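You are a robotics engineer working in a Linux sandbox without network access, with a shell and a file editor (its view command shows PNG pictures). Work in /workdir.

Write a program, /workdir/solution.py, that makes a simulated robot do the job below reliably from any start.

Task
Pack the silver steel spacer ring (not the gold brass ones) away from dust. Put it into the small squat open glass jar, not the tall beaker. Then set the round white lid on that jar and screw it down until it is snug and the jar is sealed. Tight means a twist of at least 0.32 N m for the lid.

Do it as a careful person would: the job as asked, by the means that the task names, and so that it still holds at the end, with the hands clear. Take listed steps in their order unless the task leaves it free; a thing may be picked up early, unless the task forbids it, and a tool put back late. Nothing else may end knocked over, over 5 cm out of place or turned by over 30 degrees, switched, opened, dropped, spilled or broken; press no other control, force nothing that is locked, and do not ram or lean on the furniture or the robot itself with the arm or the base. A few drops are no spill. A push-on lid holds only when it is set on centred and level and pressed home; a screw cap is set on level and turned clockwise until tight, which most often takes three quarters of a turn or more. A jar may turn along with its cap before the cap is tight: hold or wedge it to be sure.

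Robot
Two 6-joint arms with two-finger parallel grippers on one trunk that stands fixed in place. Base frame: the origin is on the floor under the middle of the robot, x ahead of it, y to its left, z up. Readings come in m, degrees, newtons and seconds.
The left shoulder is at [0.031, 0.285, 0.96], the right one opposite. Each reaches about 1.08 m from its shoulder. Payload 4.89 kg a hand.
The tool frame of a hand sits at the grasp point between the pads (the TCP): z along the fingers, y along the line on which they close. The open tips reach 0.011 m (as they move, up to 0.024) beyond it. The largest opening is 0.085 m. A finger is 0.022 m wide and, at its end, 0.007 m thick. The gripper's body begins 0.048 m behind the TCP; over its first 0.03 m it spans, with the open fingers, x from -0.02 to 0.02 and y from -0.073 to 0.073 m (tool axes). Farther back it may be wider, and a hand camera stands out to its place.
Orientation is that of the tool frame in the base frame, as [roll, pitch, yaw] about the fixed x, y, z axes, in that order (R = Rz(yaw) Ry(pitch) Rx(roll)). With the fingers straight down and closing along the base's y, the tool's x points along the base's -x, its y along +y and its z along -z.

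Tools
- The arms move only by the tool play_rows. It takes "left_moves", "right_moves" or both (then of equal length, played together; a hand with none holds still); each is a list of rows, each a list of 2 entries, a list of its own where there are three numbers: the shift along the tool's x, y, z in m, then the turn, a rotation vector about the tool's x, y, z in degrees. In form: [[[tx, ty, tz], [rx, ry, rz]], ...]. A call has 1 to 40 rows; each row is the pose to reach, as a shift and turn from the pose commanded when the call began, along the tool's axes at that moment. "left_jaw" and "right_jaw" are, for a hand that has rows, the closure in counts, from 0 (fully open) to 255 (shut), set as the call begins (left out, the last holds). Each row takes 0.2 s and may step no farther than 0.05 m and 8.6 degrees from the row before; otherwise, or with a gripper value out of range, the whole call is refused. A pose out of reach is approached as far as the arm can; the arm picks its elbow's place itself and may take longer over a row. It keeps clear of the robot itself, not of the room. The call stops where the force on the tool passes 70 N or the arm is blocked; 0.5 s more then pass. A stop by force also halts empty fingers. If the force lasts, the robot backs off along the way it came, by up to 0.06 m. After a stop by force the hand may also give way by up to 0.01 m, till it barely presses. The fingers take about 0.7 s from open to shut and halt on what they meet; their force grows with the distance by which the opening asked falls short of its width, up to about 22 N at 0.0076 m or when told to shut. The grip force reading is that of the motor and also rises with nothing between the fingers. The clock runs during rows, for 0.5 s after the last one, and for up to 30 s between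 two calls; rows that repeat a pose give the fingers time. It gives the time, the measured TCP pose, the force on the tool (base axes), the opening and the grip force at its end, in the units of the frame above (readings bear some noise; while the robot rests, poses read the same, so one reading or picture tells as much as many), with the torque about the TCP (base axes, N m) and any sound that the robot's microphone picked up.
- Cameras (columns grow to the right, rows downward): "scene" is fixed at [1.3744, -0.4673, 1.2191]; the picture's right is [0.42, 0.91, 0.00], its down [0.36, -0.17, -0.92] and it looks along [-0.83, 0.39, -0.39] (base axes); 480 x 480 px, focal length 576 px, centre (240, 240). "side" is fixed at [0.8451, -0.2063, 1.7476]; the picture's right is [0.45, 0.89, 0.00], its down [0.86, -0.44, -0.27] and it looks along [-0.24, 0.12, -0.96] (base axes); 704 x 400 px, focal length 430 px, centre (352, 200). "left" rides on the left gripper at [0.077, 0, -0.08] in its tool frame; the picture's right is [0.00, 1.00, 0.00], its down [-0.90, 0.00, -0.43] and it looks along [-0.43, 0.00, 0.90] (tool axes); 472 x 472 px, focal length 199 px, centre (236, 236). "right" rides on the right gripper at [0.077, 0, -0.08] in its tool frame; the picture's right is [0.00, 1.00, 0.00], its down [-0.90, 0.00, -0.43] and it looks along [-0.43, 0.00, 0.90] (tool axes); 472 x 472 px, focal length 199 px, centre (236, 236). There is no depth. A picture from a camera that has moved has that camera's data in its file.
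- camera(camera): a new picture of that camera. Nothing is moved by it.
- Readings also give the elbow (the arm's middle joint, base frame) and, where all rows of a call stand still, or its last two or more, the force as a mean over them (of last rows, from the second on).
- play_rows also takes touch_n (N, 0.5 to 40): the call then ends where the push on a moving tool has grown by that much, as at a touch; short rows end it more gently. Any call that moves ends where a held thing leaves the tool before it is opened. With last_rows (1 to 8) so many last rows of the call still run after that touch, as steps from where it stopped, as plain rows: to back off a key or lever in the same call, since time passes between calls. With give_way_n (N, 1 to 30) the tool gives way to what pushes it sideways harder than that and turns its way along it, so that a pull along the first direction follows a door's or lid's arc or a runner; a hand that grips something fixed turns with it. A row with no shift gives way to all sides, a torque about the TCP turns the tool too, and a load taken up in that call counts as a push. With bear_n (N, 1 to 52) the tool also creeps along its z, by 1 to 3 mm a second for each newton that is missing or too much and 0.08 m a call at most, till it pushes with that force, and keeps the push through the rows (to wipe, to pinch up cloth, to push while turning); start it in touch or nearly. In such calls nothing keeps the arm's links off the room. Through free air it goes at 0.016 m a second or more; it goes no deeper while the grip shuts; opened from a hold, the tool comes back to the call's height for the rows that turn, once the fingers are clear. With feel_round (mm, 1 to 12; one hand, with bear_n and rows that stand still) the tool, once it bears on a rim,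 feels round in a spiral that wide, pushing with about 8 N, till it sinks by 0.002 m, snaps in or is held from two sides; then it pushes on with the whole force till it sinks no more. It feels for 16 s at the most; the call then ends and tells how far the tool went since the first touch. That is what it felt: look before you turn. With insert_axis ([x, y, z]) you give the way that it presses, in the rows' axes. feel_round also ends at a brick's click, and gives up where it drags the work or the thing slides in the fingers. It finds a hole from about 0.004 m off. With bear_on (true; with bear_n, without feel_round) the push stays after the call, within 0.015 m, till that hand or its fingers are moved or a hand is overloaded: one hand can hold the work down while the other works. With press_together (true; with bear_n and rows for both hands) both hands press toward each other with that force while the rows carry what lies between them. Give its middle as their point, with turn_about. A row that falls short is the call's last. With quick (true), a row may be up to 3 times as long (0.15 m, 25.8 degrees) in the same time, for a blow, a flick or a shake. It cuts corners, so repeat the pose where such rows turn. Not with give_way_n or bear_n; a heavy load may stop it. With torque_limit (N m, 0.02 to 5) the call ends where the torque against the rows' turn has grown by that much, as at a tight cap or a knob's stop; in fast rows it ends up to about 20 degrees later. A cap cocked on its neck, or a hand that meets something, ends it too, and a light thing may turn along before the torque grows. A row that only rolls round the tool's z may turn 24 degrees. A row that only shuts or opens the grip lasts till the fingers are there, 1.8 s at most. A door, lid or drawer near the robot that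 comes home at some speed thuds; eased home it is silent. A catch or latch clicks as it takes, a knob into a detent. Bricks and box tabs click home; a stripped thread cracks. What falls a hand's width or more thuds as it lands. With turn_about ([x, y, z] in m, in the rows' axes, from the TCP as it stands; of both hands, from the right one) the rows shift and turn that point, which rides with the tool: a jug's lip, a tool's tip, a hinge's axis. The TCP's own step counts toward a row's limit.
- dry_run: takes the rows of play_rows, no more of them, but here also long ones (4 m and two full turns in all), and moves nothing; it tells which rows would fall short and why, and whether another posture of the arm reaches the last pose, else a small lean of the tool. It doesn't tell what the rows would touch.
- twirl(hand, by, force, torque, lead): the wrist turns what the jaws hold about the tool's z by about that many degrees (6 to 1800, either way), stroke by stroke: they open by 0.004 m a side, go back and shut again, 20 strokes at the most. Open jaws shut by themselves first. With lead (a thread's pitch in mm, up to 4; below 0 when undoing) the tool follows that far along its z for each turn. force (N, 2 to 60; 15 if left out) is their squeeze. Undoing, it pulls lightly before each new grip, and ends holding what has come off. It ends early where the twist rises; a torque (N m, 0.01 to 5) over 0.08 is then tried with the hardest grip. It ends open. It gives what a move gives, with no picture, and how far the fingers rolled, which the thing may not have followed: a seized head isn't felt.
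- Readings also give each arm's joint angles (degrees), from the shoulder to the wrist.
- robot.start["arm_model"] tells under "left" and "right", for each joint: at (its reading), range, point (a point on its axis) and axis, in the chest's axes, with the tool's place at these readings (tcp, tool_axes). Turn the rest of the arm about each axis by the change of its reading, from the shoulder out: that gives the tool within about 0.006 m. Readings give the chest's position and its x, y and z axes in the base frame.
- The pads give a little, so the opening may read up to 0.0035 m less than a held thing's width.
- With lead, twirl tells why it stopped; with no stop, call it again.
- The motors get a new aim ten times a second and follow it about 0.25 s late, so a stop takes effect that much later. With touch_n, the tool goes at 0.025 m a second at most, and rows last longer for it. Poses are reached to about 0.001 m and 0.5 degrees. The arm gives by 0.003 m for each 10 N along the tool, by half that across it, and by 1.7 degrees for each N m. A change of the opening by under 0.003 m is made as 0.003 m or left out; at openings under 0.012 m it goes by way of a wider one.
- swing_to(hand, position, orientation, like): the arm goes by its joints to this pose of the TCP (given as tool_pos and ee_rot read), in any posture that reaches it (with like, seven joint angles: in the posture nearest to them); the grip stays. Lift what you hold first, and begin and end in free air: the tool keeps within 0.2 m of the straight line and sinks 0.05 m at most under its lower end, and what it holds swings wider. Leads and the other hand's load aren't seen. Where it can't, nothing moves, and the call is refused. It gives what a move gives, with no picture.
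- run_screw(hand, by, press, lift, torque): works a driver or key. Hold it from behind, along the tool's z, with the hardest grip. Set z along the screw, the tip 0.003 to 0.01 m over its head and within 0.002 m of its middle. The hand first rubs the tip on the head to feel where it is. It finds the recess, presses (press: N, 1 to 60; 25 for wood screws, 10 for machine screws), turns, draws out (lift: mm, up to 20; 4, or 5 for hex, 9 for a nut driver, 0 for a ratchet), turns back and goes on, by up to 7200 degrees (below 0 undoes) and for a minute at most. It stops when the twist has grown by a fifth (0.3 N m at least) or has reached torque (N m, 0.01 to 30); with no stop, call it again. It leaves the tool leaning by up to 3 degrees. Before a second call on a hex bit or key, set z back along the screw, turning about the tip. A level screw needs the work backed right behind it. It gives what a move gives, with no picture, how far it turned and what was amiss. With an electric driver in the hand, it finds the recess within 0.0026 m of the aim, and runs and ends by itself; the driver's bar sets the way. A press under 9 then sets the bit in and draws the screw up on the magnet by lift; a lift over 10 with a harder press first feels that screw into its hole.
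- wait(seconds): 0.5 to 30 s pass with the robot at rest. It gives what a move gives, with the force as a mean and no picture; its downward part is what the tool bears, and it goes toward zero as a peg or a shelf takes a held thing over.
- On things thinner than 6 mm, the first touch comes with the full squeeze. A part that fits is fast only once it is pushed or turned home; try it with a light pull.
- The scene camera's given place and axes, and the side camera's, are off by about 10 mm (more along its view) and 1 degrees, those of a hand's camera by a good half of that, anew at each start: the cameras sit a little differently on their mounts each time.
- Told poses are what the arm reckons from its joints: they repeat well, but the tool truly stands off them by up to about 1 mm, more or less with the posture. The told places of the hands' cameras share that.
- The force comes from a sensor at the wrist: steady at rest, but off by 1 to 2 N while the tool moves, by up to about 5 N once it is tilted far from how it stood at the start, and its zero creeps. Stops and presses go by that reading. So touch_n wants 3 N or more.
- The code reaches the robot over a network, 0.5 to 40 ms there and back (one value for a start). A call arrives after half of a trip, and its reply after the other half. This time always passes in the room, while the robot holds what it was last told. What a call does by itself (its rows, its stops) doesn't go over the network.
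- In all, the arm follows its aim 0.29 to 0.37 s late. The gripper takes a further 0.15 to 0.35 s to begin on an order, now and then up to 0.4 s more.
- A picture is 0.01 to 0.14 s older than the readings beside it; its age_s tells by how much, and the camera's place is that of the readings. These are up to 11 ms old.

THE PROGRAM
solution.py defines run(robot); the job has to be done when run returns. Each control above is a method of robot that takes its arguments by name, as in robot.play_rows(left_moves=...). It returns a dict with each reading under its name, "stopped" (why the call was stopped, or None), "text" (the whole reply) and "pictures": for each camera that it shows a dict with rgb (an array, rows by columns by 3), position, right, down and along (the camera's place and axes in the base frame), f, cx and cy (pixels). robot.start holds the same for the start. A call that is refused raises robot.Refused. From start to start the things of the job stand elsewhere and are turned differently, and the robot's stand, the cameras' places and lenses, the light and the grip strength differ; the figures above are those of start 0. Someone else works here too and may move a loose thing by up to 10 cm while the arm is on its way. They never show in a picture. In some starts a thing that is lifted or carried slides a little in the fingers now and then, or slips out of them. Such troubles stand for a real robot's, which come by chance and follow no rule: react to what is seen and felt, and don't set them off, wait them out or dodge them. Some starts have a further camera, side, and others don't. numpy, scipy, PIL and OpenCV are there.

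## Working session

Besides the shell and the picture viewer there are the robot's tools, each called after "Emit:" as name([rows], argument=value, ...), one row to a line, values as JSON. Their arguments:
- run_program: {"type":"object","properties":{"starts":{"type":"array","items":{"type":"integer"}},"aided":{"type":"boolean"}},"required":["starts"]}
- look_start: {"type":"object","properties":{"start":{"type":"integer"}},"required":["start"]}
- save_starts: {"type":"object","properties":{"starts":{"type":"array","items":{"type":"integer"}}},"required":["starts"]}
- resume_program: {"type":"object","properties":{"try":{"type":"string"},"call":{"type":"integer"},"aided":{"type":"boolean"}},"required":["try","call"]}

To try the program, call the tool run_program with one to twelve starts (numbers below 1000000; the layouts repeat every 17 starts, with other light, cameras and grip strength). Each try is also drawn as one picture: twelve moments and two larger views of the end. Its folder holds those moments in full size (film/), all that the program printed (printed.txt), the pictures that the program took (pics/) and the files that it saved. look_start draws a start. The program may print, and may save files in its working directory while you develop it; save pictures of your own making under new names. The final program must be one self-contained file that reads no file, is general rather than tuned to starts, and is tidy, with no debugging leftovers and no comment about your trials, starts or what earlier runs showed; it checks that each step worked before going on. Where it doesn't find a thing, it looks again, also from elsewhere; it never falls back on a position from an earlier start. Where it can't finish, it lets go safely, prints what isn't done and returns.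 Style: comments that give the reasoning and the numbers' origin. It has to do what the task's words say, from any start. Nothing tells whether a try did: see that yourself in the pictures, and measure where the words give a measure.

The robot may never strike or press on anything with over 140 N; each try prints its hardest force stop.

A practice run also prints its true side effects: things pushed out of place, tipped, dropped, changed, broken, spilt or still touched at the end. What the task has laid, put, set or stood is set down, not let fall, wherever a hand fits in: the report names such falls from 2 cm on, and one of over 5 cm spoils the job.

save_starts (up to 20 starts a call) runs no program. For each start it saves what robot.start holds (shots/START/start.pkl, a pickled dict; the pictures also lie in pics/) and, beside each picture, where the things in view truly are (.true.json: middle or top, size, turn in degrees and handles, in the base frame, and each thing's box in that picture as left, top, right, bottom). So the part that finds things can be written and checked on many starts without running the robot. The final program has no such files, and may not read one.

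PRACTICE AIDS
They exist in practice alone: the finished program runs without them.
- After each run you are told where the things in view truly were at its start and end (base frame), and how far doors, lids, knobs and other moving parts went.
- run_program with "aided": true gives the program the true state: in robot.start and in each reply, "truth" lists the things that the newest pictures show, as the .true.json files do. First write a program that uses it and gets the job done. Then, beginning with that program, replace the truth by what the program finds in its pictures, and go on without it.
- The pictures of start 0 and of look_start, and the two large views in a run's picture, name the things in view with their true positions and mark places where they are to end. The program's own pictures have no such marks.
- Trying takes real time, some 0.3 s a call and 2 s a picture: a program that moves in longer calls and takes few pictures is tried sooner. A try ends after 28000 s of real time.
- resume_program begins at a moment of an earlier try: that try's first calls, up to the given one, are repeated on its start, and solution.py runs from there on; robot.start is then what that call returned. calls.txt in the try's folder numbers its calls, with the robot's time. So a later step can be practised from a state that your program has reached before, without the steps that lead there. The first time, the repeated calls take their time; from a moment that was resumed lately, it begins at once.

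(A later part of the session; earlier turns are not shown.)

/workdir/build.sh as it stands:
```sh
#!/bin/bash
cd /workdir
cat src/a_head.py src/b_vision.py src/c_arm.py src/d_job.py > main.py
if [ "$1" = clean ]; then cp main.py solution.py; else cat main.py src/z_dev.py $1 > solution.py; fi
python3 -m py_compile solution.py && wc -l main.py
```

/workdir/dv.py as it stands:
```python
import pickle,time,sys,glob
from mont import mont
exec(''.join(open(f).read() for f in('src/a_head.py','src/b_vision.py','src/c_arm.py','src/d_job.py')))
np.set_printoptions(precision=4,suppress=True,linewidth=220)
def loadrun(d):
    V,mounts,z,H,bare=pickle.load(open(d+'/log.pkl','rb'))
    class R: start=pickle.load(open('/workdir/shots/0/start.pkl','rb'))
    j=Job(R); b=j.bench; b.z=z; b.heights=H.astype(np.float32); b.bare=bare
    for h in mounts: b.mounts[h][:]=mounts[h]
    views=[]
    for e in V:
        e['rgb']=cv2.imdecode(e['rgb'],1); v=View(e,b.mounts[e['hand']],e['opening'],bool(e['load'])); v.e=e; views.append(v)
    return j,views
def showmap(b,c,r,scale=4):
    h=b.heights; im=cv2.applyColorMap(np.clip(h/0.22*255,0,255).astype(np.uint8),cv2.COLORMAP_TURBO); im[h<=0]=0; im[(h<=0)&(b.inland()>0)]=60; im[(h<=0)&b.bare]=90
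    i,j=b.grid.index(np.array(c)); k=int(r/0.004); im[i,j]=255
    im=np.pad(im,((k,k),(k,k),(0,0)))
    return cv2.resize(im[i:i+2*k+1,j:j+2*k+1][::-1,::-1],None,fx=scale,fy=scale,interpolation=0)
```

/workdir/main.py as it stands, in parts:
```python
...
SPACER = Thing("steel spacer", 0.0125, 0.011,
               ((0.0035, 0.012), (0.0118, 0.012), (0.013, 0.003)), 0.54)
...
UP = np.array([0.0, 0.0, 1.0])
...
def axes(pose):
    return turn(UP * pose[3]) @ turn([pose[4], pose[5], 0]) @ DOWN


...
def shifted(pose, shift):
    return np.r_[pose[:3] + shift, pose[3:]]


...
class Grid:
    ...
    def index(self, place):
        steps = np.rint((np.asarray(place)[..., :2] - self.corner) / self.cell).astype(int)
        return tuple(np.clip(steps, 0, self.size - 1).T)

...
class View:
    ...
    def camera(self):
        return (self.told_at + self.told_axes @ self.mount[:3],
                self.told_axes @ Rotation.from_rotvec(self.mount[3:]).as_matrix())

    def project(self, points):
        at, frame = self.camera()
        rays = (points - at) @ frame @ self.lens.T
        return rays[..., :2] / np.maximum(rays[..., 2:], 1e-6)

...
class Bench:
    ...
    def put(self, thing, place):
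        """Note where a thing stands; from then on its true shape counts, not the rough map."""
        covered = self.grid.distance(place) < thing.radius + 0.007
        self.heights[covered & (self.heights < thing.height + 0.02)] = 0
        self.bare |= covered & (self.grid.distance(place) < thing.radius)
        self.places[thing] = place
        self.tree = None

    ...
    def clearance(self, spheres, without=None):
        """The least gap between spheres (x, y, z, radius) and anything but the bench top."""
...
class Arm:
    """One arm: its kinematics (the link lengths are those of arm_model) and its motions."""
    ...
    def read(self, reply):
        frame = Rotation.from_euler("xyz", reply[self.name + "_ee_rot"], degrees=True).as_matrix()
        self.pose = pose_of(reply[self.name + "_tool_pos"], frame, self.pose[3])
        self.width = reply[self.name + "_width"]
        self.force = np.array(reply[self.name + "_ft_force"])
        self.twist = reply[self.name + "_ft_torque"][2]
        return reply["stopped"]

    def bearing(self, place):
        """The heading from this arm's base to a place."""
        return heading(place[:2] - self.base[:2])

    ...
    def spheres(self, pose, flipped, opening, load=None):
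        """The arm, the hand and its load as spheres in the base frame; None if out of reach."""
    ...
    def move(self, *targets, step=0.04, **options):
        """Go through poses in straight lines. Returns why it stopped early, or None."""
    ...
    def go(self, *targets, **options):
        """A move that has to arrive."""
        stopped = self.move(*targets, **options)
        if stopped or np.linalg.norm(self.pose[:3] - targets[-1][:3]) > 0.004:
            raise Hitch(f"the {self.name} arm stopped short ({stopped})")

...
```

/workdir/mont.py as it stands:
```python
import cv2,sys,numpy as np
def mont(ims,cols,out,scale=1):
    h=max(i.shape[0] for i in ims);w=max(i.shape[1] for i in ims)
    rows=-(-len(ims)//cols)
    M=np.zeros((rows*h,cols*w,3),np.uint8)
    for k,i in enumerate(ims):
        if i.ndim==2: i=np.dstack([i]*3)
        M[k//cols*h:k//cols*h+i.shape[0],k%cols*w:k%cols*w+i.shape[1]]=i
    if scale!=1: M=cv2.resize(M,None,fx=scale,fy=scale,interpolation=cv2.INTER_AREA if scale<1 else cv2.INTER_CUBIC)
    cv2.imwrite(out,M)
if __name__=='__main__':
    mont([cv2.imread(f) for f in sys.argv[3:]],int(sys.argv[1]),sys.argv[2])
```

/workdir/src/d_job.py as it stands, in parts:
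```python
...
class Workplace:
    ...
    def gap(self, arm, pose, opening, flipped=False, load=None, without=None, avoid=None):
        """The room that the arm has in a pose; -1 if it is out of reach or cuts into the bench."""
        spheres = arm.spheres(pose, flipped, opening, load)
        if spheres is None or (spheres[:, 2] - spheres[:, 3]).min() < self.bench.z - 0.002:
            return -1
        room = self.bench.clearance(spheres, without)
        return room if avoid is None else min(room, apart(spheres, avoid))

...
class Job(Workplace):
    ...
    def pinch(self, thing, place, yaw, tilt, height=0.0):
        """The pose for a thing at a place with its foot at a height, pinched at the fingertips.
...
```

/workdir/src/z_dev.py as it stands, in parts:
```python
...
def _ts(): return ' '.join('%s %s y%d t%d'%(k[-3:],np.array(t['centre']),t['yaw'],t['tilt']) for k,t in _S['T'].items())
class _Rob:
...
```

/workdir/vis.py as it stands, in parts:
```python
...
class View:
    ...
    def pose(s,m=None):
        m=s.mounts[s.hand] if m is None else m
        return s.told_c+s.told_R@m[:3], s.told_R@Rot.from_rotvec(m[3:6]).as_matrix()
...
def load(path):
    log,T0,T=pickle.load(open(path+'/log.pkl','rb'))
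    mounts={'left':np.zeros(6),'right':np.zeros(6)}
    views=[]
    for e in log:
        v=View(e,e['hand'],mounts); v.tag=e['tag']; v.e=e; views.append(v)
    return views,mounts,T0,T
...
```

```bash
cd /workdir && cat runs/011_start1/dev.txt | cut -c1-240 | awk '$1>150' | head -90; cat runs/011_start1/calls.txt | head -5;  wc -l runs/011_start1/calls.txt
```

```text
 155.4     play l 30 {} [0.8267 0.0654 0.8227] [-179.8, 0.0, 134.9] F [0.6, 0.3, -0.8] Tz 0.01 w 0.0364 0.0 
 155.4   see steel spacer 1 0.008 [('0.50', 'ERR -0.6 1.7')]
 155.4 = sight ('steel spacer', array([  0.8094,   0.0847,   0.7867, -45.1567,   0.    ,   0.    ]), 'cer [0.81  0.083 0.765] y175 t0 jar [0.895 0.172 0.786] y-150 t0 lid [ 0.95  -0.02   0.766] y-90 t0') cpu 0.1
 156.7     play l 3 {} [0.8096 0.0848 0.8169] [-179.8, 0.0, 134.9] F [0.6, 0.4, -0.3] Tz 0.01 w 0.0364 0.0 
 159.2     play l 9 {'touch_n': 5} [0.8096 0.0846 0.7914] [-179.8, 0.0, 134.9] F [-0.2, 0.4, -0.4] Tz 0.0 w 0.0364 0.0 
 162.4     play l 19 {'touch_n': 4} [0.8093 0.0846 0.7827] [179.7, 0.0, 134.9] F [0.4, 1.0, 0.4] Tz 0.0 w 0.0364 0.1 ["stopped in row 13 (left hand): the force on the tool changed by as much as was asked; the commanded pose now lies on the 
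 162.4 = feel_down 0.0005788239348816226 cpu 0.0
 162.4 = felt_at ((np.float64(0.7598230769230768),), np.float64(0.7598)) cpu 0.1
 164.0     play l 4 {} [0.8093 0.0846 0.787 ] [179.7, 0.0, 134.9] F [0.2, -0.3, -0.4] Tz -0.02 w 0.0364 0.1 
 165.4     play l 1 {'left_jaw': 255} [0.8094 0.0846 0.7872] [-179.9, 0.0, 134.9] F [0.8, 0.2, 0.2] Tz -0.01 w 0.0244 32.5 
 165.4 > travel left [ 0.9194  0.1699  0.9162 -7.4748 -0.1    -0.    ] False
 169.2     play l 15 {} [0.9193 0.1702 0.9163] [-179.9, 0.2, 172.2] F [0.0, 0.0, -0.6] Tz -0.01 w 0.0244 32.6 
 169.2   see jar 1 0.008 [('0.79', 'ERR -1.1 1.5')]
 169.2 = sight ('jar', array([ 0.894 ,  0.1734,  0.8362, -7.4748, -0.1   , -0.    ]), 'cer [0.921 0.17  0.895] y-147 t0 jar [0.895 0.172 0.786] y-150 t0 lid [ 0.95  -0.02   0.766] y-90 t0') cpu 0.1
 171.1     play l 6 {} [0.8939 0.1733 0.8616] [-179.9, 0.1, 172.7] F [0.1, 0.2, -0.5] Tz 0.0 w 0.0244 33.4 
 173.2     play l 7 {'touch_n': 5} [0.8939 0.173  0.8432] [-179.9, 0.1, 172.7] F [0.2, 1.0, -1.0] Tz 0.0 w 0.0244 33.4 
 175.9     play l 15 {'touch_n': 4} [0.8941 0.1729 0.8365] [-179.9, 0.1, 172.7] F [0.7, 0.8, 0.9] Tz 0.01 w 0.0244 32.4 ["stopped in row 11 (left hand): the force on the tool changed by as much as was asked; the commanded pose now lies on t
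 175.9 = feel_down 0.00029999999999996696 cpu 0.0
 177.1     play l 3 {} [0.8937 0.1737 0.8375] [-179.9, 0.0, 172.2] F [0.6, 0.3, -0.6] Tz 0.0 w 0.0244 32.5 
 177.1 > release left 0.05
 178.4     play l 1 {'left_jaw': 147} [0.8937 0.1737 0.8375] [-179.9, 0.1, 172.2] F [0.8, 0.6, -0.2] Tz -0.01 w 0.0364 0.0 
 180.1     play l 5 {} [0.894  0.1731 0.8877] [-179.9, 0.0, 172.2] F [0.4, 0.0, -1.1] Tz -0.03 w 0.0364 0.1 
 180.1   see steel spacer 1 0.014 [('0.80', 'ERR -0.3 0.9')]
 180.1 > let_go
 181.4     play l 3 {} [0.8942 0.1733 0.8896] [-179.9, 0.0, 172.2] F [0.3, 0.6, -0.4] Tz -0.03 w 0.0364 0.0 
 182.6     play r 3 {} [ 0.4802 -0.4192  1.0899] [-179.8, 0.0, -179.9] F [-0.4, 0.0, 0.1] Tz 0.01 w 0.0853 0.1 
 182.6 > cover
 182.6 > scan [ 0.9484 -0.0179]
 183.6     play r 1 {'right_jaw': 0} [ 0.4802 -0.4192  1.0899] [-179.8, 0.0, -179.9] F [-0.5, -0.1, 0.1] Tz 0.01 w 0.0853 0.2 
 183.6 > travel right [   0.8721   -0.0524    0.9898 -115.6448   12.8558   15.3209]
 188.1     play l 19 {} [0.4803 0.4194 1.0909] [179.9, -0.1, 180.0] F [0.7, -0.1, -0.2] Tz -0.01 w 0.0364 0.1 
 192.9     play r 21 {} [ 0.8721 -0.0526  0.9898] [167.0, -15.1, 66.1] F [-0.5, -0.9, -0.2] Tz 0.03 w 0.0853 0.0 
 192.9 > views_from right
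 212.5 = calibrate (True, np.float64(0.7598), array([ 0.6,  9. ,  0.1,  7.8, -8.7,  5.4,  2.1,  0.1,  6.2,  9.1,  5.7, 10.5])) cpu 1.1
 212.5   see lid 9 0.42 [('0.68', 'ERR 0.6 -0.4')]
 212.5   see jar 9 0.42 [('0.50', 'ERR -0.4 -3.5'), ('0.23', '0.940 -0.029'), ('0.20', '1.120 -0.008'), ('0.17', '1.072 -0.181')]
 212.5   see lid 9 0.03 [('0.74', 'ERR 0.5 -0.5')]
 212.5 = plan_carry ('left', array([  0.9442,  -0.0186,   0.7882, -17.3241,   0.    , -30.    ]), np.float64(0.0239)) cpu 0.1
 212.5 > pick left lid [  0.9442  -0.0186   0.7882 -17.3241   0.     -30.    ]
 223.7     play l 1 {'left_jaw': 90} [0.4804 0.419  1.091 ] [179.9, -0.1, 180.0] F [0.0, 0.7, -0.8] Tz -0.02 w 0.0556 0.1 
 223.7 > travel left [  0.9681  -0.026    0.8232 -17.3241   0.     -30.    ] False
 230.0     play r 28 {} [ 0.4804 -0.4202  1.0911] [-179.7, 0.0, -179.9] F [0.1, 0.2, -0.5] Tz 0.01 w 0.0853 0.0 
 235.6     play l 25 {} [ 0.9686 -0.0251  0.8229] [180.0, 30.0, 163.0] F [0.1, 1.3, -0.6] Tz -0.08 w 0.0556 0.0 
 235.6   see lid 1 0.008 [('0.52', 'ERR -0.7 1.6')]
 235.6 = sight ('lid', array([  0.943 ,  -0.0165,   0.7882, -17.3241,   0.    , -30.    ]), 'cer [0.895 0.173 0.769] y-133 t0 jar [0.895 0.172 0.786] y-150 t0 lid [ 0.95  -0.02   0.766] y-90 t0') cpu 0.1
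 236.9     play l 3 {} [ 0.9426 -0.0163  0.819 ] [180.0, 30.0, 162.5] F [0.5, 1.0, -0.6] Tz -0.07 w 0.0556 0.1 
 239.4     play l 9 {'touch_n': 5} [ 0.9434 -0.0168  0.791 ] [180.0, 30.0, 162.5] F [0.5, 1.1, -1.3] Tz -0.06 w 0.0556 0.0 
 242.7     play l 18 {'touch_n': 4} [ 0.9433 -0.0167  0.7822] [180.0, 30.0, 163.0] F [0.1, 0.6, 0.1] Tz -0.02 w 0.0556 0.1 ["stopped in row 14 (left hand): the force on the tool changed by as much as was asked; the commanded pose now lies o
 242.7 = feel_down -0.0002536615295232192 cpu 0.0
 242.7 = felt_at ((np.float64(0.7595660204728186),), np.float64(0.7596)) cpu 0.1
 244.3     play l 4 {} [ 0.9427 -0.0162  0.7879] [180.0, 30.0, 162.5] F [0.0, 1.0, -1.2] Tz -0.07 w 0.0556 0.0 
 246.4     play l 1 {'left_jaw': 255} [ 0.9427 -0.0163  0.788 ] [180.0, 30.0, 162.5] F [0.2, 1.2, -1.3] Tz -0.07 w 0.0437 32.8 
 246.4 > travel left [  0.9119   0.1712   0.8695  -7.4703   0.     -30.    ] False
 250.6     play l 17 {} [0.9118 0.1712 0.8691] [-179.9, 30.1, 172.7] F [0.2, 0.0, -0.6] Tz 0.02 w 0.0437 32.9 
 250.6   see jar 1 0.008 [('0.53', 'ERR -0.2 2.0')]
 250.6 = sight ('jar', array([  0.888 ,   0.1749,   0.8345,  -7.4703,   0.    , -30.    ]), 'cer [0.895 0.173 0.769] y-133 t0 jar [0.895 0.172 0.786] y-150 t0 lid [0.92  0.17  0.848] y-80 t0') cpu 0.1
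 252.1     play l 4 {} [0.8885 0.1755 0.8594] [-179.9, 30.1, 172.7] F [0.7, 1.1, -1.1] Tz -0.05 w 0.0437 32.8 
 254.1     play l 7 {'touch_n': 5} [0.8877 0.1748 0.8418] [179.8, 29.7, 172.0] F [0.3, 0.9, -1.1] Tz -0.05 w 0.0437 32.2 
 255.7     play l 15 {'touch_n': 4} [0.8878 0.1747 0.841 ] [179.8, 29.7, 172.0] F [1.0, 1.3, 0.0] Tz -0.07 w 0.0437 32.7 ["stopped in row 5 (left hand): the force on the tool changed by as much as was asked; the commanded pose now lies on t
 255.7 = feel_down 0.00649999999999995 cpu 0.0
 257.4     play l 5 {} [0.8875 0.1748 0.8639] [-179.9, 30.1, 172.7] F [0.7, 0.7, -0.6] Tz -0.05 w 0.0437 32.5 
 257.4 > forget jar [0.8948 0.174 ]
 257.4 > scan [0.8948 0.174 ]
 257.4 > travel left [  0.8948   0.174    0.9896 123.5794   0.       0.    ]
 263.1     play l 25 {} [0.8948 0.1741 0.9903] [179.9, -0.2, -56.4] F [-0.3, 0.4, -1.0] Tz -0.01 w 0.0437 32.5 
 263.1 > views_from left
 281.0 = calibrate (True, np.float64(0.7596), array([ 0.6,  8.9,  0.3,  7.8, -8.7,  5.4,  2.1,  0. ,  6.3,  9. ,  5.8, 10.4])) cpu 1.1
 281.0   see lid 9 0.42 []
 281.0   see jar 9 0.42 [('0.63', 'ERR -0.0 1.3'), ('0.29', '1.068 0.178'), ('0.25', '1.066 0.122'), ('0.22', '1.124 0.022')]
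 281.0   see jar 9 0.03 [('0.71', 'ERR -0.3 1.2')]
 281.0 > travel left [ 0.9029  0.1721  0.9591 -7.4722  0.1     0.1   ] False
 293.5     play l 23 {} [0.9024 0.1721 0.9591] [-179.9, 0.2, 172.5] F [0.5, 1.0, -0.6] Tz 0.02 w 0.0437 32.5 
 293.5   see jar 1 0.008 [('0.73', 'ERR -0.4 1.2')]
 293.5 = sight ('jar', array([ 0.9028,  0.1721,  0.8341, -7.4722,  0.1   ,  0.1   ]), 'cer [0.895 0.173 0.769] y-133 t0 jar [0.895 0.172 0.786] y-150 t0 lid [0.899 0.172 0.936] y-82 t30') cpu 0.1
 295.7     play l 7 {} [0.9031 0.1728 0.8591] [179.8, -0.2, 172.5] F [0.7, 0.2, 0.0] Tz 0.01 w 0.0437 33.2 
 297.2     play l 7 {'touch_n': 5} [0.9029 0.1727 0.8513] [179.7, 0.1, 172.5] F [1.0, 0.5, -0.8] Tz 0.01 w 0.0437 32.5 ["stopped in row 5 (left hand): the force on the tool changed by as much as was asked; the commanded pose now lies on the
 297.2 = feel_down 0.017175242241840527 cpu 0.0
 298.7     play l 4 {} [0.9022 0.1717 0.864 ] [-179.9, -0.2, 172.5] F [0.6, 1.2, -0.3] Tz -0.01 w 0.0437 32.8 
 298.7 > forget jar [0.8946 0.1732]
 298.7 > scan [0.8946 0.1732]
 298.7 > travel left [  0.8946   0.1732   0.9896 123.5219   0.       0.    ]
 303.6     play l 21 {} [0.8953 0.173  0.9898] [180.0, 0.2, -56.5] F [0.8, 0.2, -0.2] Tz -0.02 w 0.0437 32.6 
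 303.6 > views_from left
 321.6 = calibrate (True, np.float64(0.7596), array([ 0.6,  8.9,  0.3,  7.8, -8.7,  5.4,  2.1,  0. ,  6.3,  9. ,  5.8, 10.4])) cpu 1.4
 321.6   see lid 9 0.42 []
 321.6   see jar 9 0.42 [('0.65', 'ERR -0.4 1.3'), ('0.30', '1.068 0.178'), ('0.26', '1.066 0.123'), ('0.21', '1.036 0.123')]
 321.6   see jar 9 0.03 [('0.72', 'ERR -0.8 1.1')]
 321.6 > travel left [ 0.9024  0.1721  0.9591 -7.4901 -0.1     0.    ] False
 336.5     play l 23 {} [0.9016 0.1716 0.9593] [179.9, 0.0, 172.3] F [-0.2, 0.4, -0.3] Tz 0.0 w 0.0437 32.1 
 336.5   see jar 1 0.008 [('0.73', 'ERR -0.9 0.6')]
1 1.6 s play_rows
2 3.4 s play_rows
3 3.4 s camera
4 4.7 s play_rows
5 4.7 s camera
248 runs/011_start1/calls.txt
```

```bash
cd /workdir && cat runs/011_start1/calls.txt | cut -c1-150 | sed -n 125,185p
```

```text
125 210.2 s camera
126 212.5 s play_rows
127 212.5 s camera
128 223.7 s play_rows
129 230.0 s play_rows
130 235.6 s play_rows
131 235.6 s camera
132 236.9 s play_rows
133 239.4 s play_rows
134 242.7 s play_rows
135 244.3 s play_rows
136 246.4 s play_rows
137 250.6 s play_rows
138 250.6 s camera
139 252.1 s play_rows
140 254.1 s play_rows
141 255.7 s play_rows
142 257.4 s play_rows
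143 263.1 s play_rows
144 264.4 s play_rows
145 264.4 s camera
146 266.4 s play_rows
147 266.4 s camera
148 268.5 s play_rows
149 268.6 s camera
150 270.6 s play_rows
151 270.6 s camera
152 272.7 s play_rows
153 272.7 s camera
154 274.8 s play_rows
155 274.8 s camera
156 276.9 s play_rows
157 276.9 s camera
158 279.0 s play_rows
159 279.0 s camera
160 281.0 s play_rows
161 281.1 s camera
162 293.5 s play_rows
163 293.6 s camera
164 295.7 s play_rows
165 297.2 s play_rows
166 298.7 s play_rows
167 303.6 s play_rows
168 304.9 s play_rows
169 304.9 s camera
170 306.9 s play_rows
171 307.0 s camera
172 309.0 s play_rows
173 309.0 s camera
174 311.1 s play_rows
175 311.1 s camera
176 313.2 s play_rows
177 313.2 s camera
178 315.3 s play_rows
179 315.3 s camera
180 317.4 s play_rows
181 317.4 s camera
182 319.5 s play_rows
183 319.5 s camera
184 321.6 s play_rows
185 321.6 s camera
```

```bash
cd /workdir && head -30 p5.py; head -20 exlib.py; cat shots/1/*.true.json 2>/dev/null | head -5; ls shots/1 shots/1/pics; cat runs/011_start1/printed.txt
```

```text
from st import *
from p2 import ring
import sys
SH={'steel spacer':[(.0035,.012),(.0118,.012),(.013,.003)],'lid':[(.021,.013),(.0225,.003)],'crystal jar':[(.019,.040),(.0215,.042),(.026,.026),(.0185,.05),(.0265,.004)]}
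def field(views,g,z,eps):
    F=0;n=0;E=0;L=0
    for v in views:
        im=cv2.GaussianBlur(v.warp(v.log,g,z),(0,0),0.8); m=v.seen(g,z,55)
        d=cv2.Sobel(im,cv2.CV_32F,0,1,scale=1/8)+1j*cv2.Sobel(im,cv2.CV_32F,1,0,scale=1/8)
        d/=g.cell*1000
        f=m*d*d/(abs(d)**2+eps**2); F=F+f; E=E+abs(f); n=n+m; L=L+m*(im-v.white)
    k=np.maximum(n,1).astype(np.float32)
    return F/k,E/k,L/k,n
def disc(E,g,r):
    k=int(r/g.cell); i,j=np.mgrid[-k:k+1,-k:k+1]; K=(np.hypot(i,j)<=r/g.cell).astype(np.float32)
    return cv2.filter2D(E.astype(np.float32),-1,K/K.sum())
def score(sv,g,z,name,eps,coh):
    P=[];N=99
    for k,(r,h) in enumerate(SH[name]):
        F,E,L,n=field(sv,g,z+h,eps); P.append(ring(F/(coh*E+1-coh),g,r)); N=np.minimum(N,n)
        if k==0: E0,L0=E,L
    P=np.array(P)
    if name=='lid':
        X=np.array([P[0],P[1],disc(E0,g,0.017),disc(L0,g,0.017)])
        S=(2*P[0]+P[1])/3-X[2]*1.0+np.minimum(0,X[3]+0.35)
    elif name=='steel spacer':
        X=P; S=np.sqrt(np.maximum(P[0],0)*np.maximum(P[1:].mean(0),0))
    else: X=P; S=P.mean(0)
    return S*(N>=min(3,len(sv))),X
def ev(sv,g,z,name,T0,eps,coh):
import numpy as np, pickle, time
from scipy.spatial.transform import Rotation as Rot
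np.set_printoptions(precision=4,suppress=True,linewidth=200)
def pose(r,h):
    return np.array(r[h+'_tool_pos']), Rot.from_euler('xyz',r[h+'_ee_rot'],degrees=True).as_matrix()
def down(yaw,tilt=0,spin=0):
    return Rot.from_euler('ZYZ',[yaw,-tilt,spin],degrees=True).as_matrix()@np.diag([-1.,1,-1])
def truth(r):
    out={}
    for t in r['truth']:
        if t['name']=='lid' and t['size'][0]<0.04: continue
        out[t['name']]=t
    return out
class B:
    def __init__(s,robot): s.r=robot; s.last=robot.start; s.log=[]
    def rep(s,h,tag=''):
        L=s.last
        print(tag,h,'t',L['time'],'p',L[h+'_tool_pos'],L[h+'_ee_rot'],'F',L[h+'_ft_force'],'T',L[h+'_ft_torque'],'w',L[h+'_width'],L[h+'_grip_force'],[l[:170] for l in L['text'].split('\n') if not l.startswith(('left','right','chest','time'))])
    def move(s,h,p,R,step=0.04,hold=0,rot=8,**kw):
        p0,R0=pose(s.last,h)
shots/1:
pics
start.pkl

shots/1/pics:
000_left.json
000_left.png
000_left.true.json
000_right.json
000_right.png
000_right.true.json
000_scene.json
000_scene.png
000_scene.true.json
000_side.json
000_side.png
000_side.true.json
Once more: the lid did not settle on the jar
Once more: no clear way for the left arm
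Once more: no clear way for the left arm
Once more: no clear way for the left arm
Once more: no clear way for the left arm
Stopped: five attempts failed. Not done: setting the lid on, screwing the lid tight.
```

```bash
cd /workdir && cat > probe1.py <<'EOF'

def run(robot):
    import pickle
    st=pickle.load(open('/workdir/shots/1/start.pkl','rb'))
    s=dict(st); s.update(robot.start); robot.start=s
    R=_Rob(robot); arm=Arm(R,'left'); arm.pose[3]=-7; arm.read(s)
    def tr():
        r=R.camera(camera='side'); r2=R.camera(camera='scene'); return _ts()
    base=np.r_[0.8880,0.1730,0.8345,-7.47,0,-30]
    arm.go(shifted(base,0.02*UP)); print(tr())
    for d in [(0,0),(0,2),(0,1),(0,-1),(0,-2),(0,-3),(0,-4),(0,4),(2,0),(1,0),(-1,0),(-2,0),(-3,0),(3,0)]:
        p=shifted(base,np.r_[d,0]/1000)
        arm.go(shifted(p,0.010*UP),step=0.004)
        r0=R.wait(seconds=0.5)
        stop=arm.move(shifted(p,-0.004*UP),step=0.001,touch_n=4)
        z1=arm.pose.copy()
        arm.move(shifted(arm.pose,-0.002*UP),step=0.001)
        r1=R.wait(seconds=0.5)
        F=np.subtract(r1['left_ft_force'],r0['left_ft_force']); T=np.subtract(r1['left_ft_torque'],r0['left_ft_torque'])
        print(d,'touch',(z1[:3]-base[:3])*1000,'F',F,'T',T,tr())
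        arm.go(shifted(arm.pose,0.008*UP),step=0.004)
EOF
./build.sh probe1.py
```

```text
1177 main.py
```

Emit:
resume_program(try="011_start1", call=137, aided=true)

```text
start 1: the program ran to its end; ended at 380 s after 115 calls; force stops 0; side effects: crystal jar/cap is still touched; picture: runs/012_start1/film.png
truly, at the start (base frame, m): steel spacer middle [0.81, 0.083, 0.765], turned 175.0 degrees; crystal jar middle [0.895, 0.172, 0.786], turned -150.0 degrees; upper mirror knob middle [1.067, -0.182, 0.862], turned to 0.0 degrees (shut 0.0, open 120.0); lid middle [0.95, -0.02, 0.766], turned -90.0 degrees
truly, at the end (base frame, m): steel spacer middle [0.898, 0.173, 0.775], turned -132.0 degrees; crystal jar middle [0.898, 0.171, 0.792], turned -148.0 degrees; lid middle [0.899, 0.171, 0.819], turned -80.0 degrees; thumbscrew middle [1.058, 0.183, 0.775], turned -90.0 degrees; thumbscrew middle [1.058, 0.137, 0.775], turned -90.0 degrees; screw tray middle [1.07, 0.15, 0.771], turned -90.0 degrees; thumbscrew middle [1.082, 0.16, 0.775], turned -90.0 degrees; thumbscrew middle [1.082, 0.114, 0.775], turned -90.0 degrees; long optical post middle [1.06, 0.03, 0.803], turned -90.0 degrees; short optical post middle [1.06, -0.01, 0.791], turned -90.0 degrees; lab beaker middle [1.085, 0.34, 0.807], turned -90.0 degrees; post rack middle [1.06, -0.03, 0.773], turned -90.0 degrees; wiping sponge middle [1.16, 0.185, 0.776]; freshly glued glass cube middle [1.14, 0.07, 0.775], turned -105.0 degrees; freshly glued mirror middle [1.15, 0.0, 0.768], turned -80.0 degrees; acrylic cleaner dish middle [1.171, 0.313, 0.772], turned -90.0 degrees
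truly, parts that move: upper mirror knob turns from 0 (shut) to 120 (open) degrees: 0 at the start, 0 to 0 on the way, 0 at the end; lower mirror knob turns from 0 (shut) to 120 (open) degrees: 0 at the start, 0 to 0 on the way, 0 at the end
cer [0.895 0.173 0.769] y-133 t0 jar [0.895 0.172 0.786] y-150 t0 lid [0.896 0.172 0.833] y-80 t0
(0, 0) touch [ 0.4 -0.4  6.3] F [ 0.6 -0.1  3.6] T [0.06 0.07 0.  ] cer [0.895 0.173 0.769] y-133 t0 jar [0.895 0.172 0.786] y-150 t0 lid [0.897 0.171 0.819] y-80 t0
(0, 2) touch [0.  2.3 6.4] F [-0.2  0.2  3.7] T [-0.05 -0.03  0.01] cer [0.895 0.173 0.769] y-133 t0 jar [0.895 0.172 0.786] y-150 t0 lid [0.896 0.173 0.819] y-80 t0
(0, 1) touch [0.4 0.8 6.4] F [-0.2  0.1  4.1] T [-0.07 -0.01  0.02] cer [0.895 0.173 0.77 ] y-133 t0 jar [0.895 0.172 0.787] y-150 t0 lid [0.896 0.172 0.819] y-80 t1
(0, -1) touch [ 0.2 -1.1  6.3] F [-0.3  0.4  3.9] T [ 0.01 -0.05 -0.02] cer [0.894 0.173 0.769] y-133 t0 jar [0.895 0.172 0.786] y-150 t0 lid [0.897 0.17  0.819] y-80 t0
(0, -2) touch [ 0.1 -2.3  6.4] F [0.4 0.2 4.3] T [ 0.03  0.05 -0.02] cer [0.894 0.173 0.769] y-133 t0 jar [0.894 0.172 0.786] y-150 t0 lid [0.897 0.169 0.819] y-80 t0
(0, -3) touch [ 0.3 -2.8  6.9] F [1.  0.1 4.2] T [ 0.08  0.1  -0.01] cer [0.894 0.173 0.769] y-133 t0 jar [0.894 0.172 0.786] y-150 t0 lid [0.897 0.169 0.819] y-80 t0
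(0, -4) touch [ 0.2 -4.   6.5] F [-0.5  1.3  3.1] T [-0.11 -0.13 -0.09] cer [0.894 0.173 0.769] y-133 t0 jar [0.894 0.172 0.786] y-149 t0 lid [0.897 0.168 0.819] y-80 t0
(0, 4) touch [0.5 3.9 6.4] F [-0.1 -0.5  4.4] T [0.02 0.05 0.05] cer [0.894 0.173 0.769] y-133 t0 jar [0.894 0.172 0.786] y-149 t0 lid [0.897 0.175 0.819] y-80 t0
(2, 0) touch [2.  0.  6.5] F [-0.2  0.6  3.2] T [-0.08 -0.03 -0.03] cer [0.894 0.173 0.769] y-133 t0 jar [0.895 0.172 0.786] y-149 t0 lid [0.899 0.172 0.819] y-80 t0
(1, 0) touch [1.  0.  6.4] F [ 1.1 -0.5  4.7] T [0.14 0.2  0.04] cer [0.894 0.173 0.769] y-133 t0 jar [0.894 0.172 0.786] y-149 t0 lid [0.897 0.171 0.819] y-80 t1
(-1, 0) touch [-1.1  0.1  6.3] F [-0.5  0.1  4.6] T [0.03 0.03 0.  ] cer [0.894 0.173 0.769] y-132 t0 jar [0.894 0.172 0.786] y-149 t0 lid [0.895 0.172 0.819] y-80 t1
(-2, 0) touch [-2.2  0.1  0.1] F [-0.3  0.8  3. ] T [-0.06 -0.09  0.  ] cer [0.894 0.173 0.77 ] y-132 t0 jar [0.894 0.172 0.787] y-148 t0 lid [0.894 0.171 0.813] y-80 t0
(-3, 0) touch [-3.1 -0.2  0.2] F [-0.2  0.4  5. ] T [-0.04  0.04  0.  ] cer [0.893 0.172 0.769] y-132 t0 jar [0.893 0.171 0.786] y-148 t0 lid [0.893 0.171 0.813] y-80 t0
(3, 0) touch [ 2.7 -0.1  0.3] F [-0.8  0.2  4.7] T [-0.03 -0.08 -0.01] cer [0.898 0.172 0.77 ] y-132 t1 jar [0.899 0.171 0.787] y-148 t1 lid [0.899 0.171 0.813] y-80 t1
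```

```bash
cd /workdir && cat > probe1.py <<'EOF'

def run(robot):
    import pickle
    st=pickle.load(open('/workdir/shots/1/start.pkl','rb'))
    s=dict(st); s.update(robot.start); robot.start=s
    R=_Rob(robot); arm=Arm(R,'left'); arm.pose[3]=-7; arm.read(s)
    def tr():
        r=R.camera(camera='side'); return _ts()
    base=np.r_[0.8865,0.1732,0.8345,-7.47,0,-30]
    d=(2,1.5)
    p=shifted(base,np.r_[d,0]/1000)
    arm.go(shifted(p,0.010*UP),step=0.004)
    stop=arm.move(shifted(p,-0.004*UP),step=0.001,touch_n=4)
    print(d,'touch',(arm.pose[:3]-base[:3])*1000,tr())
    r=R.play_rows(left_moves=[[[0,0,0],[0,0,0]]]*3,bear_n=5,feel_round=4,insert_axis=list(axes(arm.pose).T@-UP)); arm.read(r)
    print(r['text']); print((arm.pose[:3]-base[:3])*1000,tr())
EOF
./build.sh probe1.py
```

```text
1177 main.py
```

Emit:
resume_program(try="011_start1", call=137, aided=true)

```text
start 1: the program ran to its end; ended at 268 s after 5 calls; force stops 0; side effects: crystal jar/cap is still touched; picture: runs/013_start1/film.png
truly, at the start (base frame, m): steel spacer middle [0.81, 0.083, 0.765], turned 175.0 degrees; crystal jar middle [0.895, 0.172, 0.786], turned -150.0 degrees; upper mirror knob middle [1.067, -0.182, 0.862], turned to 0.0 degrees (shut 0.0, open 120.0); lid middle [0.95, -0.02, 0.766], turned -90.0 degrees
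truly, at the end (base frame, m): steel spacer middle [0.898, 0.171, 0.77], turned -132.0 degrees; crystal jar middle [0.898, 0.17, 0.787], turned -149.0 degrees; lid middle [0.898, 0.17, 0.813], turned -83.0 degrees; thumbscrew middle [1.058, 0.183, 0.775], turned -90.0 degrees; thumbscrew middle [1.058, 0.137, 0.775], turned -90.0 degrees; screw tray middle [1.07, 0.15, 0.771], turned -90.0 degrees; thumbscrew middle [1.082, 0.16, 0.775], turned -90.0 degrees; thumbscrew middle [1.082, 0.114, 0.775], turned -90.0 degrees; long optical post middle [1.06, 0.03, 0.803], turned -90.0 degrees; short optical post middle [1.06, -0.01, 0.791], turned -90.0 degrees; lab beaker middle [1.085, 0.34, 0.807], turned -90.0 degrees; post rack middle [1.06, -0.03, 0.773], turned -90.0 degrees; wiping sponge middle [1.16, 0.185, 0.776]; freshly glued glass cube middle [1.14, 0.07, 0.775], turned -105.0 degrees; freshly glued mirror middle [1.15, 0.0, 0.768], turned -80.0 degrees; acrylic cleaner dish middle [1.171, 0.313, 0.772], turned -90.0 degrees
truly, parts that move: upper mirror knob turns from 0 (shut) to 120 (open) degrees: 0 at the start, 0 to 0 on the way, 0 at the end
(2, 1.5) touch [2.1 1.7 6.2] cer [0.895 0.173 0.77 ] y-134 t0 jar [0.895 0.172 0.787] y-150 t0 lid [0.896 0.173 0.819] y-83 t1
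time: 268.4
left_tool_pos: [0.8908, 0.1717, 0.8342]
left_ee_rot: [179.6, 30.2, 172.0]
left_ft_force: [0.7, 0.9, 0.7]
left_mean force: [0.11, 0.95, 3.97]
left_ft_torque: [-0.1, 0.06, -0.06]
left_width: 0.0437
left_grip_force: 32.1
left_joint angles: [7.9, 51.5, 0.0, 74.7, 156.4, 90.4, -0.1]
left_elbow: [0.3882, 0.3681, 1.2251]
right_tool_pos: [0.4804, -0.4201, 1.0912]
right_ee_rot: [-179.7, 0.0, -179.9]
right_ft_force: [-0.9, 0.6, -0.3]
right_mean force: [-0.54, 0.29, -0.34]
right_ft_torque: [-0.1, -0.13, 0.0]
right_width: 0.0853
right_grip_force: 0.2
right_joint angles: [-18.4, -12.4, 0.0, 108.5, 96.2, 90.3, -18.6]
right_elbow: [-0.0239, -0.3849, 1.3749]
left joints allow a turn about the tool's z of: [170.0, -170.0]
the left tool went since the first touch: [0.0021, -0.0032, -0.0061]
chest position: [0.0001, -0.0, 0.9601]
chest axes: [[1.0, 0.0, 0.0], [0.0, 1.0, -0.0001], [0.0, 0.0001, 1.0]]
stopped in row 3 (left hand): it sank and bears again, or is held from two sides; the commanded pose is now the measured one
[ 4.3 -1.5 -0.3] cer [0.898 0.171 0.77 ] y-132 t1 jar [0.898 0.17  0.787] y-149 t1 lid [0.898 0.17  0.813] y-83 t1
```

```bash
cd /workdir && cat > t4.py <<'EOF'
from dv import *
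for d,P in(('runs/011_start5',(.588,-.1)),('runs/011_start8',(.961,.631))):
    j,V=loadrun(d); b=j.bench; P=np.array(P); b.put(SPACER,P); res=[]
    for arm in j.arms:
      for tilt in(0,10,-10,20,-20,30,-30):
        for cant in(0,3,-3,6,-6,10,-10):
            best=(-1,0)
            for ang in range(-170,171,10):
                pose=j.pinch(SPACER,P,arm.bearing(P)-9*arm.side+ang,tilt)
                f0=axes(pose); pose[4]=cant; pose[:3]+=(f0-axes(pose))@[0,0,0.023]; pose[2]+=0.002
                room=min(j.gap(arm,shifted(pose,r*UP),0.036,without=SPACER) for r in(0,.02,.045,.07,.095))
                best=max(best,(room,ang))
            res.append((round(best[0]*1000,1),arm.name,tilt,cant,best[1]))
    res.sort(reverse=True); print(d); print([tuple(map(lambda x:x if isinstance(x,str) else float(x),r)) for r in res[:14]])
    for c in(0,3,6): print(c,[tuple(map(lambda x:x if isinstance(x,str) else float(x),r)) for r in res if abs(r[3])==c][:5])
print(j.arms[0].limits)
EOF
python3 t4.py
```

```text
runs/011_start5
[(5.3, 'left', 10.0, -10.0, -60.0), (5.3, 'left', -10.0, 10.0, 120.0), (4.6, 'right', 10.0, -10.0, -120.0), (4.6, 'right', -10.0, 10.0, 60.0), (2.8, 'right', 0.0, 10.0, 60.0), (2.8, 'right', 0.0, -10.0, -120.0), (2.7, 'right', 10.0, -6.0, -110.0), (2.2, 'right', 0.0, 6.0, 60.0), (2.1, 'left', 0.0, 6.0, 120.0), (2.1, 'left', 0.0, -6.0, -60.0), (1.9, 'left', 10.0, -6.0, -110.0), (1.9, 'left', -10.0, 6.0, 70.0), (1.7, 'left', 0.0, 10.0, 120.0), (1.7, 'left', 0.0, -10.0, -60.0)]
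0 [(1.2, 'right', 0.0, 0.0, 50.0), (0.9, 'left', 10.0, 0.0, 90.0), (0.3, 'left', 0.0, 0.0, 110.0), (-0.1, 'right', 10.0, 0.0, 30.0), (-0.4, 'left', 20.0, 0.0, -120.0)]
3 [(1.1, 'left', 0.0, 3.0, 120.0), (-0.3, 'right', 0.0, 3.0, 60.0), (-0.4, 'left', 0.0, -3.0, 110.0), (-0.6, 'left', 20.0, -3.0, -120.0), (-0.6, 'left', -20.0, 3.0, 60.0)]
6 [(2.7, 'right', 10.0, -6.0, -110.0), (2.2, 'right', 0.0, 6.0, 60.0), (2.1, 'left', 0.0, 6.0, 120.0), (2.1, 'left', 0.0, -6.0, -60.0), (1.9, 'left', 10.0, -6.0, -110.0)]
runs/011_start8
[(-14.6, 'left', 20.0, -6.0, -60.0), (-14.6, 'left', -20.0, 6.0, 120.0), (-14.8, 'left', 20.0, 6.0, -90.0), (-14.8, 'left', 10.0, -6.0, -30.0), (-14.8, 'left', -10.0, 6.0, 150.0), (-14.8, 'left', -20.0, -6.0, 90.0), (-15.0, 'left', 10.0, 10.0, -100.0), (-15.0, 'left', -10.0, -10.0, 80.0), (-15.1, 'left', 20.0, -3.0, -60.0), (-15.1, 'left', -20.0, 3.0, 120.0), (-15.2, 'left', 20.0, 3.0, -70.0), (-15.2, 'left', -20.0, -3.0, 110.0), (-15.4, 'left', 20.0, 10.0, -90.0), (-15.4, 'left', 20.0, -10.0, -50.0)]
0 [(-15.8, 'left', 20.0, 0.0, -70.0), (-15.8, 'left', -20.0, 0.0, 110.0), (-17.2, 'left', 30.0, 0.0, -40.0), (-17.2, 'left', -30.0, 0.0, 140.0), (-18.2, 'left', 10.0, 0.0, -50.0)]
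3 [(-15.1, 'left', 20.0, -3.0, -60.0), (-15.1, 'left', -20.0, 3.0, 120.0), (-15.2, 'left', 20.0, 3.0, -70.0), (-15.2, 'left', -20.0, -3.0, 110.0), (-15.5, 'left', 30.0, 3.0, -30.0)]
6 [(-14.6, 'left', 20.0, -6.0, -60.0), (-14.6, 'left', -20.0, 6.0, 120.0), (-14.8, 'left', 20.0, 6.0, -90.0), (-14.8, 'left', 10.0, -6.0, -30.0), (-14.8, 'left', -10.0, 6.0, 150.0)]
[[-170.  170.]
 [ -95.  112.]
 [   2.  164.]
 [ -66.  273.]
 [-170.  170.]
 [-175.  175.]]
```

```bash
cd /workdir && cat > t5.py <<'EOF'
from dv import *
j,V=loadrun('runs/011_start8'); b=j.bench; P=np.array((.961,.631))
vs=[v for v in V if v.e['tag']=='views_from' and np.linalg.norm(v.e['pose'][:2]-P)<0.12]
print(len(vs))
ims=[]
for v in vs[:9:2]:
    u=v.project(np.r_[P,0.77]).astype(int); im=np.pad(v.rgb,((80,80),(80,80),(0,0)))[u[1]:u[1]+160,u[0]:u[0]+160]
    ims.append(cv2.resize(im,None,fx=3,fy=3,interpolation=cv2.INTER_CUBIC))
ims.append(cv2.resize(showmap(b,P,0.12,8)[:,:,::-1],(480,480),interpolation=0))
cv2.imwrite('v/a.png',np.vstack([np.hstack(ims[:3]),np.hstack(ims[3:6])])[:,:,::-1])
i,k=b.grid.index(P)
np.set_printoptions(linewidth=250)
print((b.heights[i-12:i+13,k-6:k+19]*1000).astype(int)[::-1,::-1])
EOF
python3 t5.py
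```

```text
45
[[  0   0   0   0   0   0   0   0   0   0   0   0   0   0   0   0   0   0   0   0  67 101 102  97  96]
 [  0   0   0   0   0   0   0   0   0   0   0   0   0   0   0   0   0   0   0   0   0   0  72  73  77]
 [  0   0   0   0   0   0   0   0   0   0   0   0   0   0   0   0   0   0   0   0   0   0  72  72  72]
 [  0   0   0   0   0   0   0   0   0   0   0   0   0   0   0   0   0   0   0   0   0   0  72  72  72]
 [  0   0   0   0   0   0   0   0   0   0   0   0   0   0   0   0   0   0   0   0   0   0   0   0   0]
 [  0   0   0   0   0   0   0   0   0   0   0   0   0   0   0   0   0   0   0   0   0   0   0   0   0]
 [  0   0   0   0   0   0   0   0   0   0   0   0   0   0   0   0   0   0   0   0   0   0   0   0   0]
 [  0   0   0   0   0   0   0   0   0   0   0   0   0   0   0   0   0   0   0   0   6   0   0   0   0]
 [  0   0   0   0   0   0   0   0   0   0   0   0   0   0   0   0   0   0   0   0   0   0   6   0   0]
 [  0 102   0   0   0   0   0   0   0   0   0   0   0   0   0   0   0   0   0   0   0   0   0   0   0]
 [105 110 111 111 109 110 110 111 111 110 109 107 105  98   0   0   0   0   0   0   0   0   0   0   0]
 [109 113 114 111 114 114 114 111 111 111 111 111 107 103  98   0   0   0   0   0   0   0   0   0   0]
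 [111 114 109 107 107 109 109 109 109 111 113 111 109 105  96   0   0   0   0   0   0   0   0   0   0]
 [114 114 107 107 107 107 107 107 107 107 107 111 111 103  96  76   0   0   0   0   0   0   0   0   0]
 [114 113 107 107 107 107 107 107 107 107 109 105 107 107  99  74   0   0   0   0   0   0   0   0   0]
 [113 114 107 111 111 111 111 111 111 114 111 113 107 109  75   0   0   0   0   0   0   0   0   0   0]
 [113 114 110 111 111 111 111 113 113 111 111 113 113 110  78  76   0   0   0   0   0   0   0   0   0]
 [113 114 109 110 110 111 113 113 113 110 111 113 113 110 105   0   0   0   0   0   0   0   0   0   0]
 [109 113 106 103 103 107 107 107 107 109 111 111 113 109 110   0   0   0   0   0   0   0   0   0   0]
 [104 104  73  72  75  60   7   7 106 111 107 109 107  95   0   0   0   0   0   0   0   0   0   0   0]
 [ 82 102  78  82  68  71   8   8  92 110 110 111 107   0   0   0   0   0   0   0   0   0   0   0   0]
 [ 82  78  77  80  80  76   0   0   0 111 113 113 111 109   0   0   0   0   0   0   0   0   0   0   0]
 [ 82  77  78  78  80  76   0   0   0   0 113 113 111 106   0   0   0   0   0   0   0   0   0   0   0]
 [ 82  82  82  82  80  76   0   0   0 103 113 114 111 104   0   0   0   0   0   0   0   0   0   0   0]
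 [ 75  71  80  76  74   8   0   0   0   0 111 114 109 103   0   0   0   0   0   0   0   0   0   0   0]]
```

View /workdir/v/a.png

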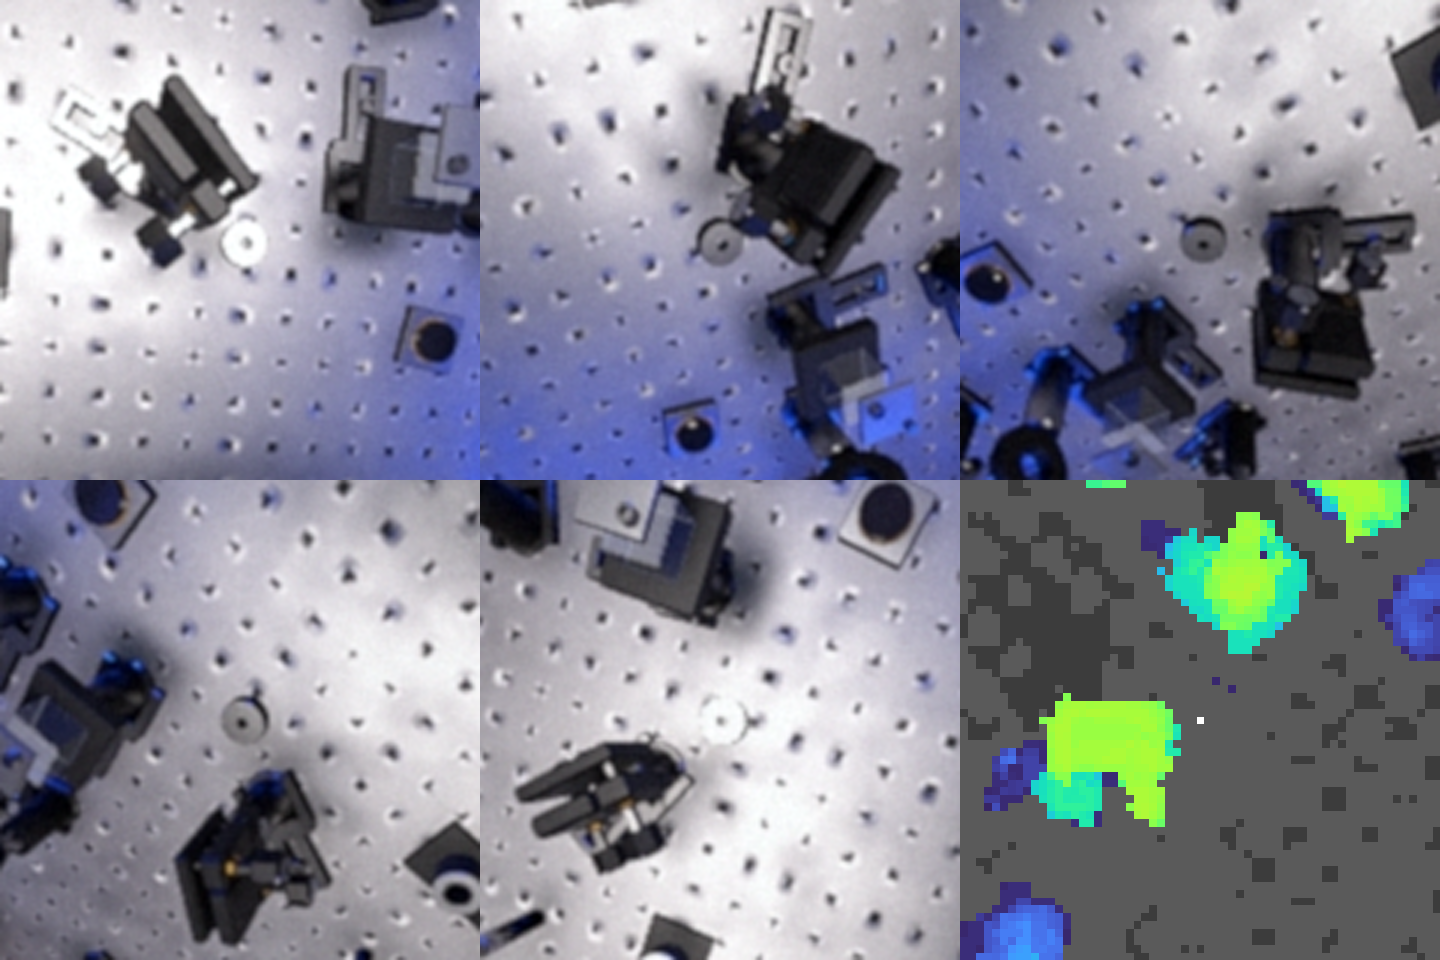

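```bash
cd /workdir && cat > t6.py <<'EOF'
from dv import *
j,V=loadrun('runs/011_start8'); b=j.bench; P=np.array((.961,.631)); b.put(SPACER,P); arm=j.arms[0]
for cant in(0,6,-6,12,-12):
  print('cant',cant)
  for tilt in(10,20,30,40):
    row=[]
    for yaw in range(20,111,10):
        pose=j.pinch(SPACER,P,yaw,tilt)
        f0=axes(pose); pose[4]=cant; pose[:3]+=(f0-axes(pose))@[0,0,0.023]; pose[2]+=0.002
        g=[j.gap(arm,shifted(pose,r*UP),0.036,without=SPACER) for r in(0,.02,.045,.07,.095)]
        row.append('  X%d '%g.index(-1) if -1 in g else '%5.1f'%(min(g)*1000))
    print(tilt,*row)
EOF
python3 t6.py
```

```text
cant 0
10 -34.6 -36.6 -38.7 -41.8 -42.9 -38.6   X4    X1    X0    X0 
20 -37.0 -43.1 -49.6 -53.3 -56.0 -57.3 -55.7   X4    X0    X0 
30 -35.8 -45.0 -53.2 -56.1 -54.3 -59.1 -57.1 -50.5   X0    X0 
40 -35.4 -47.3 -55.6 -53.2 -47.2 -47.8 -42.3 -38.7   X0    X0 
cant 6
10 -44.3 -47.5 -40.9   X4    X1    X0    X0    X0    X0    X0 
20 -47.6 -54.2 -55.5 -57.6 -55.9 -48.6   X0    X0    X0    X0 
30 -46.6 -54.3 -54.6 -52.2 -55.5 -56.5 -44.8   X0    X0    X0 
40 -46.1 -55.5 -54.1 -47.6 -48.6 -42.0 -38.4   X0    X0    X0 
cant -6
10 -23.4 -27.4 -31.2 -35.1 -39.4 -43.2 -43.4 -45.8 -46.5 -41.8
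20 -24.8 -31.6 -38.6 -45.3 -51.6 -54.3 -57.0 -54.9 -50.0   X3 
30 -23.4 -34.1 -43.7 -52.3 -57.9 -55.6 -57.4 -57.0 -50.0   X0 
40 -22.7 -37.1 -48.0 -57.7 -51.1 -48.8 -45.9 -40.9 -37.1   X0 
cant 12
10 -55.0 -47.5   X3    X0    X0    X0    X0    X0    X0    X0 
20 -55.6 -55.2 -53.8 -56.1   X4    X0    X0    X0    X0    X0 
30 -55.4 -55.0 -50.4 -55.1 -53.7 -41.9   X0    X0    X0    X0 
40 -55.4 -54.2 -47.9 -48.3 -40.6 -37.9   X0    X0    X0    X0 
cant -12
10 -17.6 -18.2 -19.3 -24.6 -30.2 -35.5 -40.2 -46.1 -50.4 -55.1
20 -17.6 -19.2 -26.8 -34.8 -42.4 -50.3 -54.6 -56.9 -56.2 -55.7
30 -15.8 -21.7 -33.2 -43.8 -51.5 -59.6 -55.3 -55.3 -53.0 -49.3
40 -11.4 -24.5 -39.1 -50.0 -58.3 -50.3 -49.9 -43.6 -38.4 -36.9
```

```bash
cd /workdir && cat > t6.py <<'EOF'
from dv import *
j,V=loadrun('runs/011_start8'); b=j.bench; P=np.array((.961,.631)); b.put(SPACER,P); arm=j.arms[0]
pose=j.pinch(SPACER,P,70,20); s=arm.spheres(pose,False,0.036); b.clearance(s)
d,i=b.tree.query(s[:,:3]); g=d-s[:,3]
for k in np.argsort(g)[:5]: print(k,len(s),s[k],b.tree.data[i[k]],g[k])
cv2.imwrite('v/a.png',showmap(b,(0.7,0.55),0.6,3))
EOF
python3 t6.py
```

```text
53 69 [0.481  0.4061 1.1091 0.06  ] [0.476  0.404  1.1203] -0.047514396328893226
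52 69 [0.4176 0.3864 1.0842 0.06  ] [0.456  0.404  1.0903] -0.017346270432861403
33 69 [0.9928 0.6103 0.8193 0.012 ] [0.996  0.612  0.8173] -0.007911935971407475
0 69 [0.9441 0.6475 0.7748 0.004 ] [0.944  0.648  0.7753] -0.003253425243206431
36 69 [0.9896 0.6014 0.8158 0.012 ] [0.996  0.608  0.8173] -0.0027190606698971834
```

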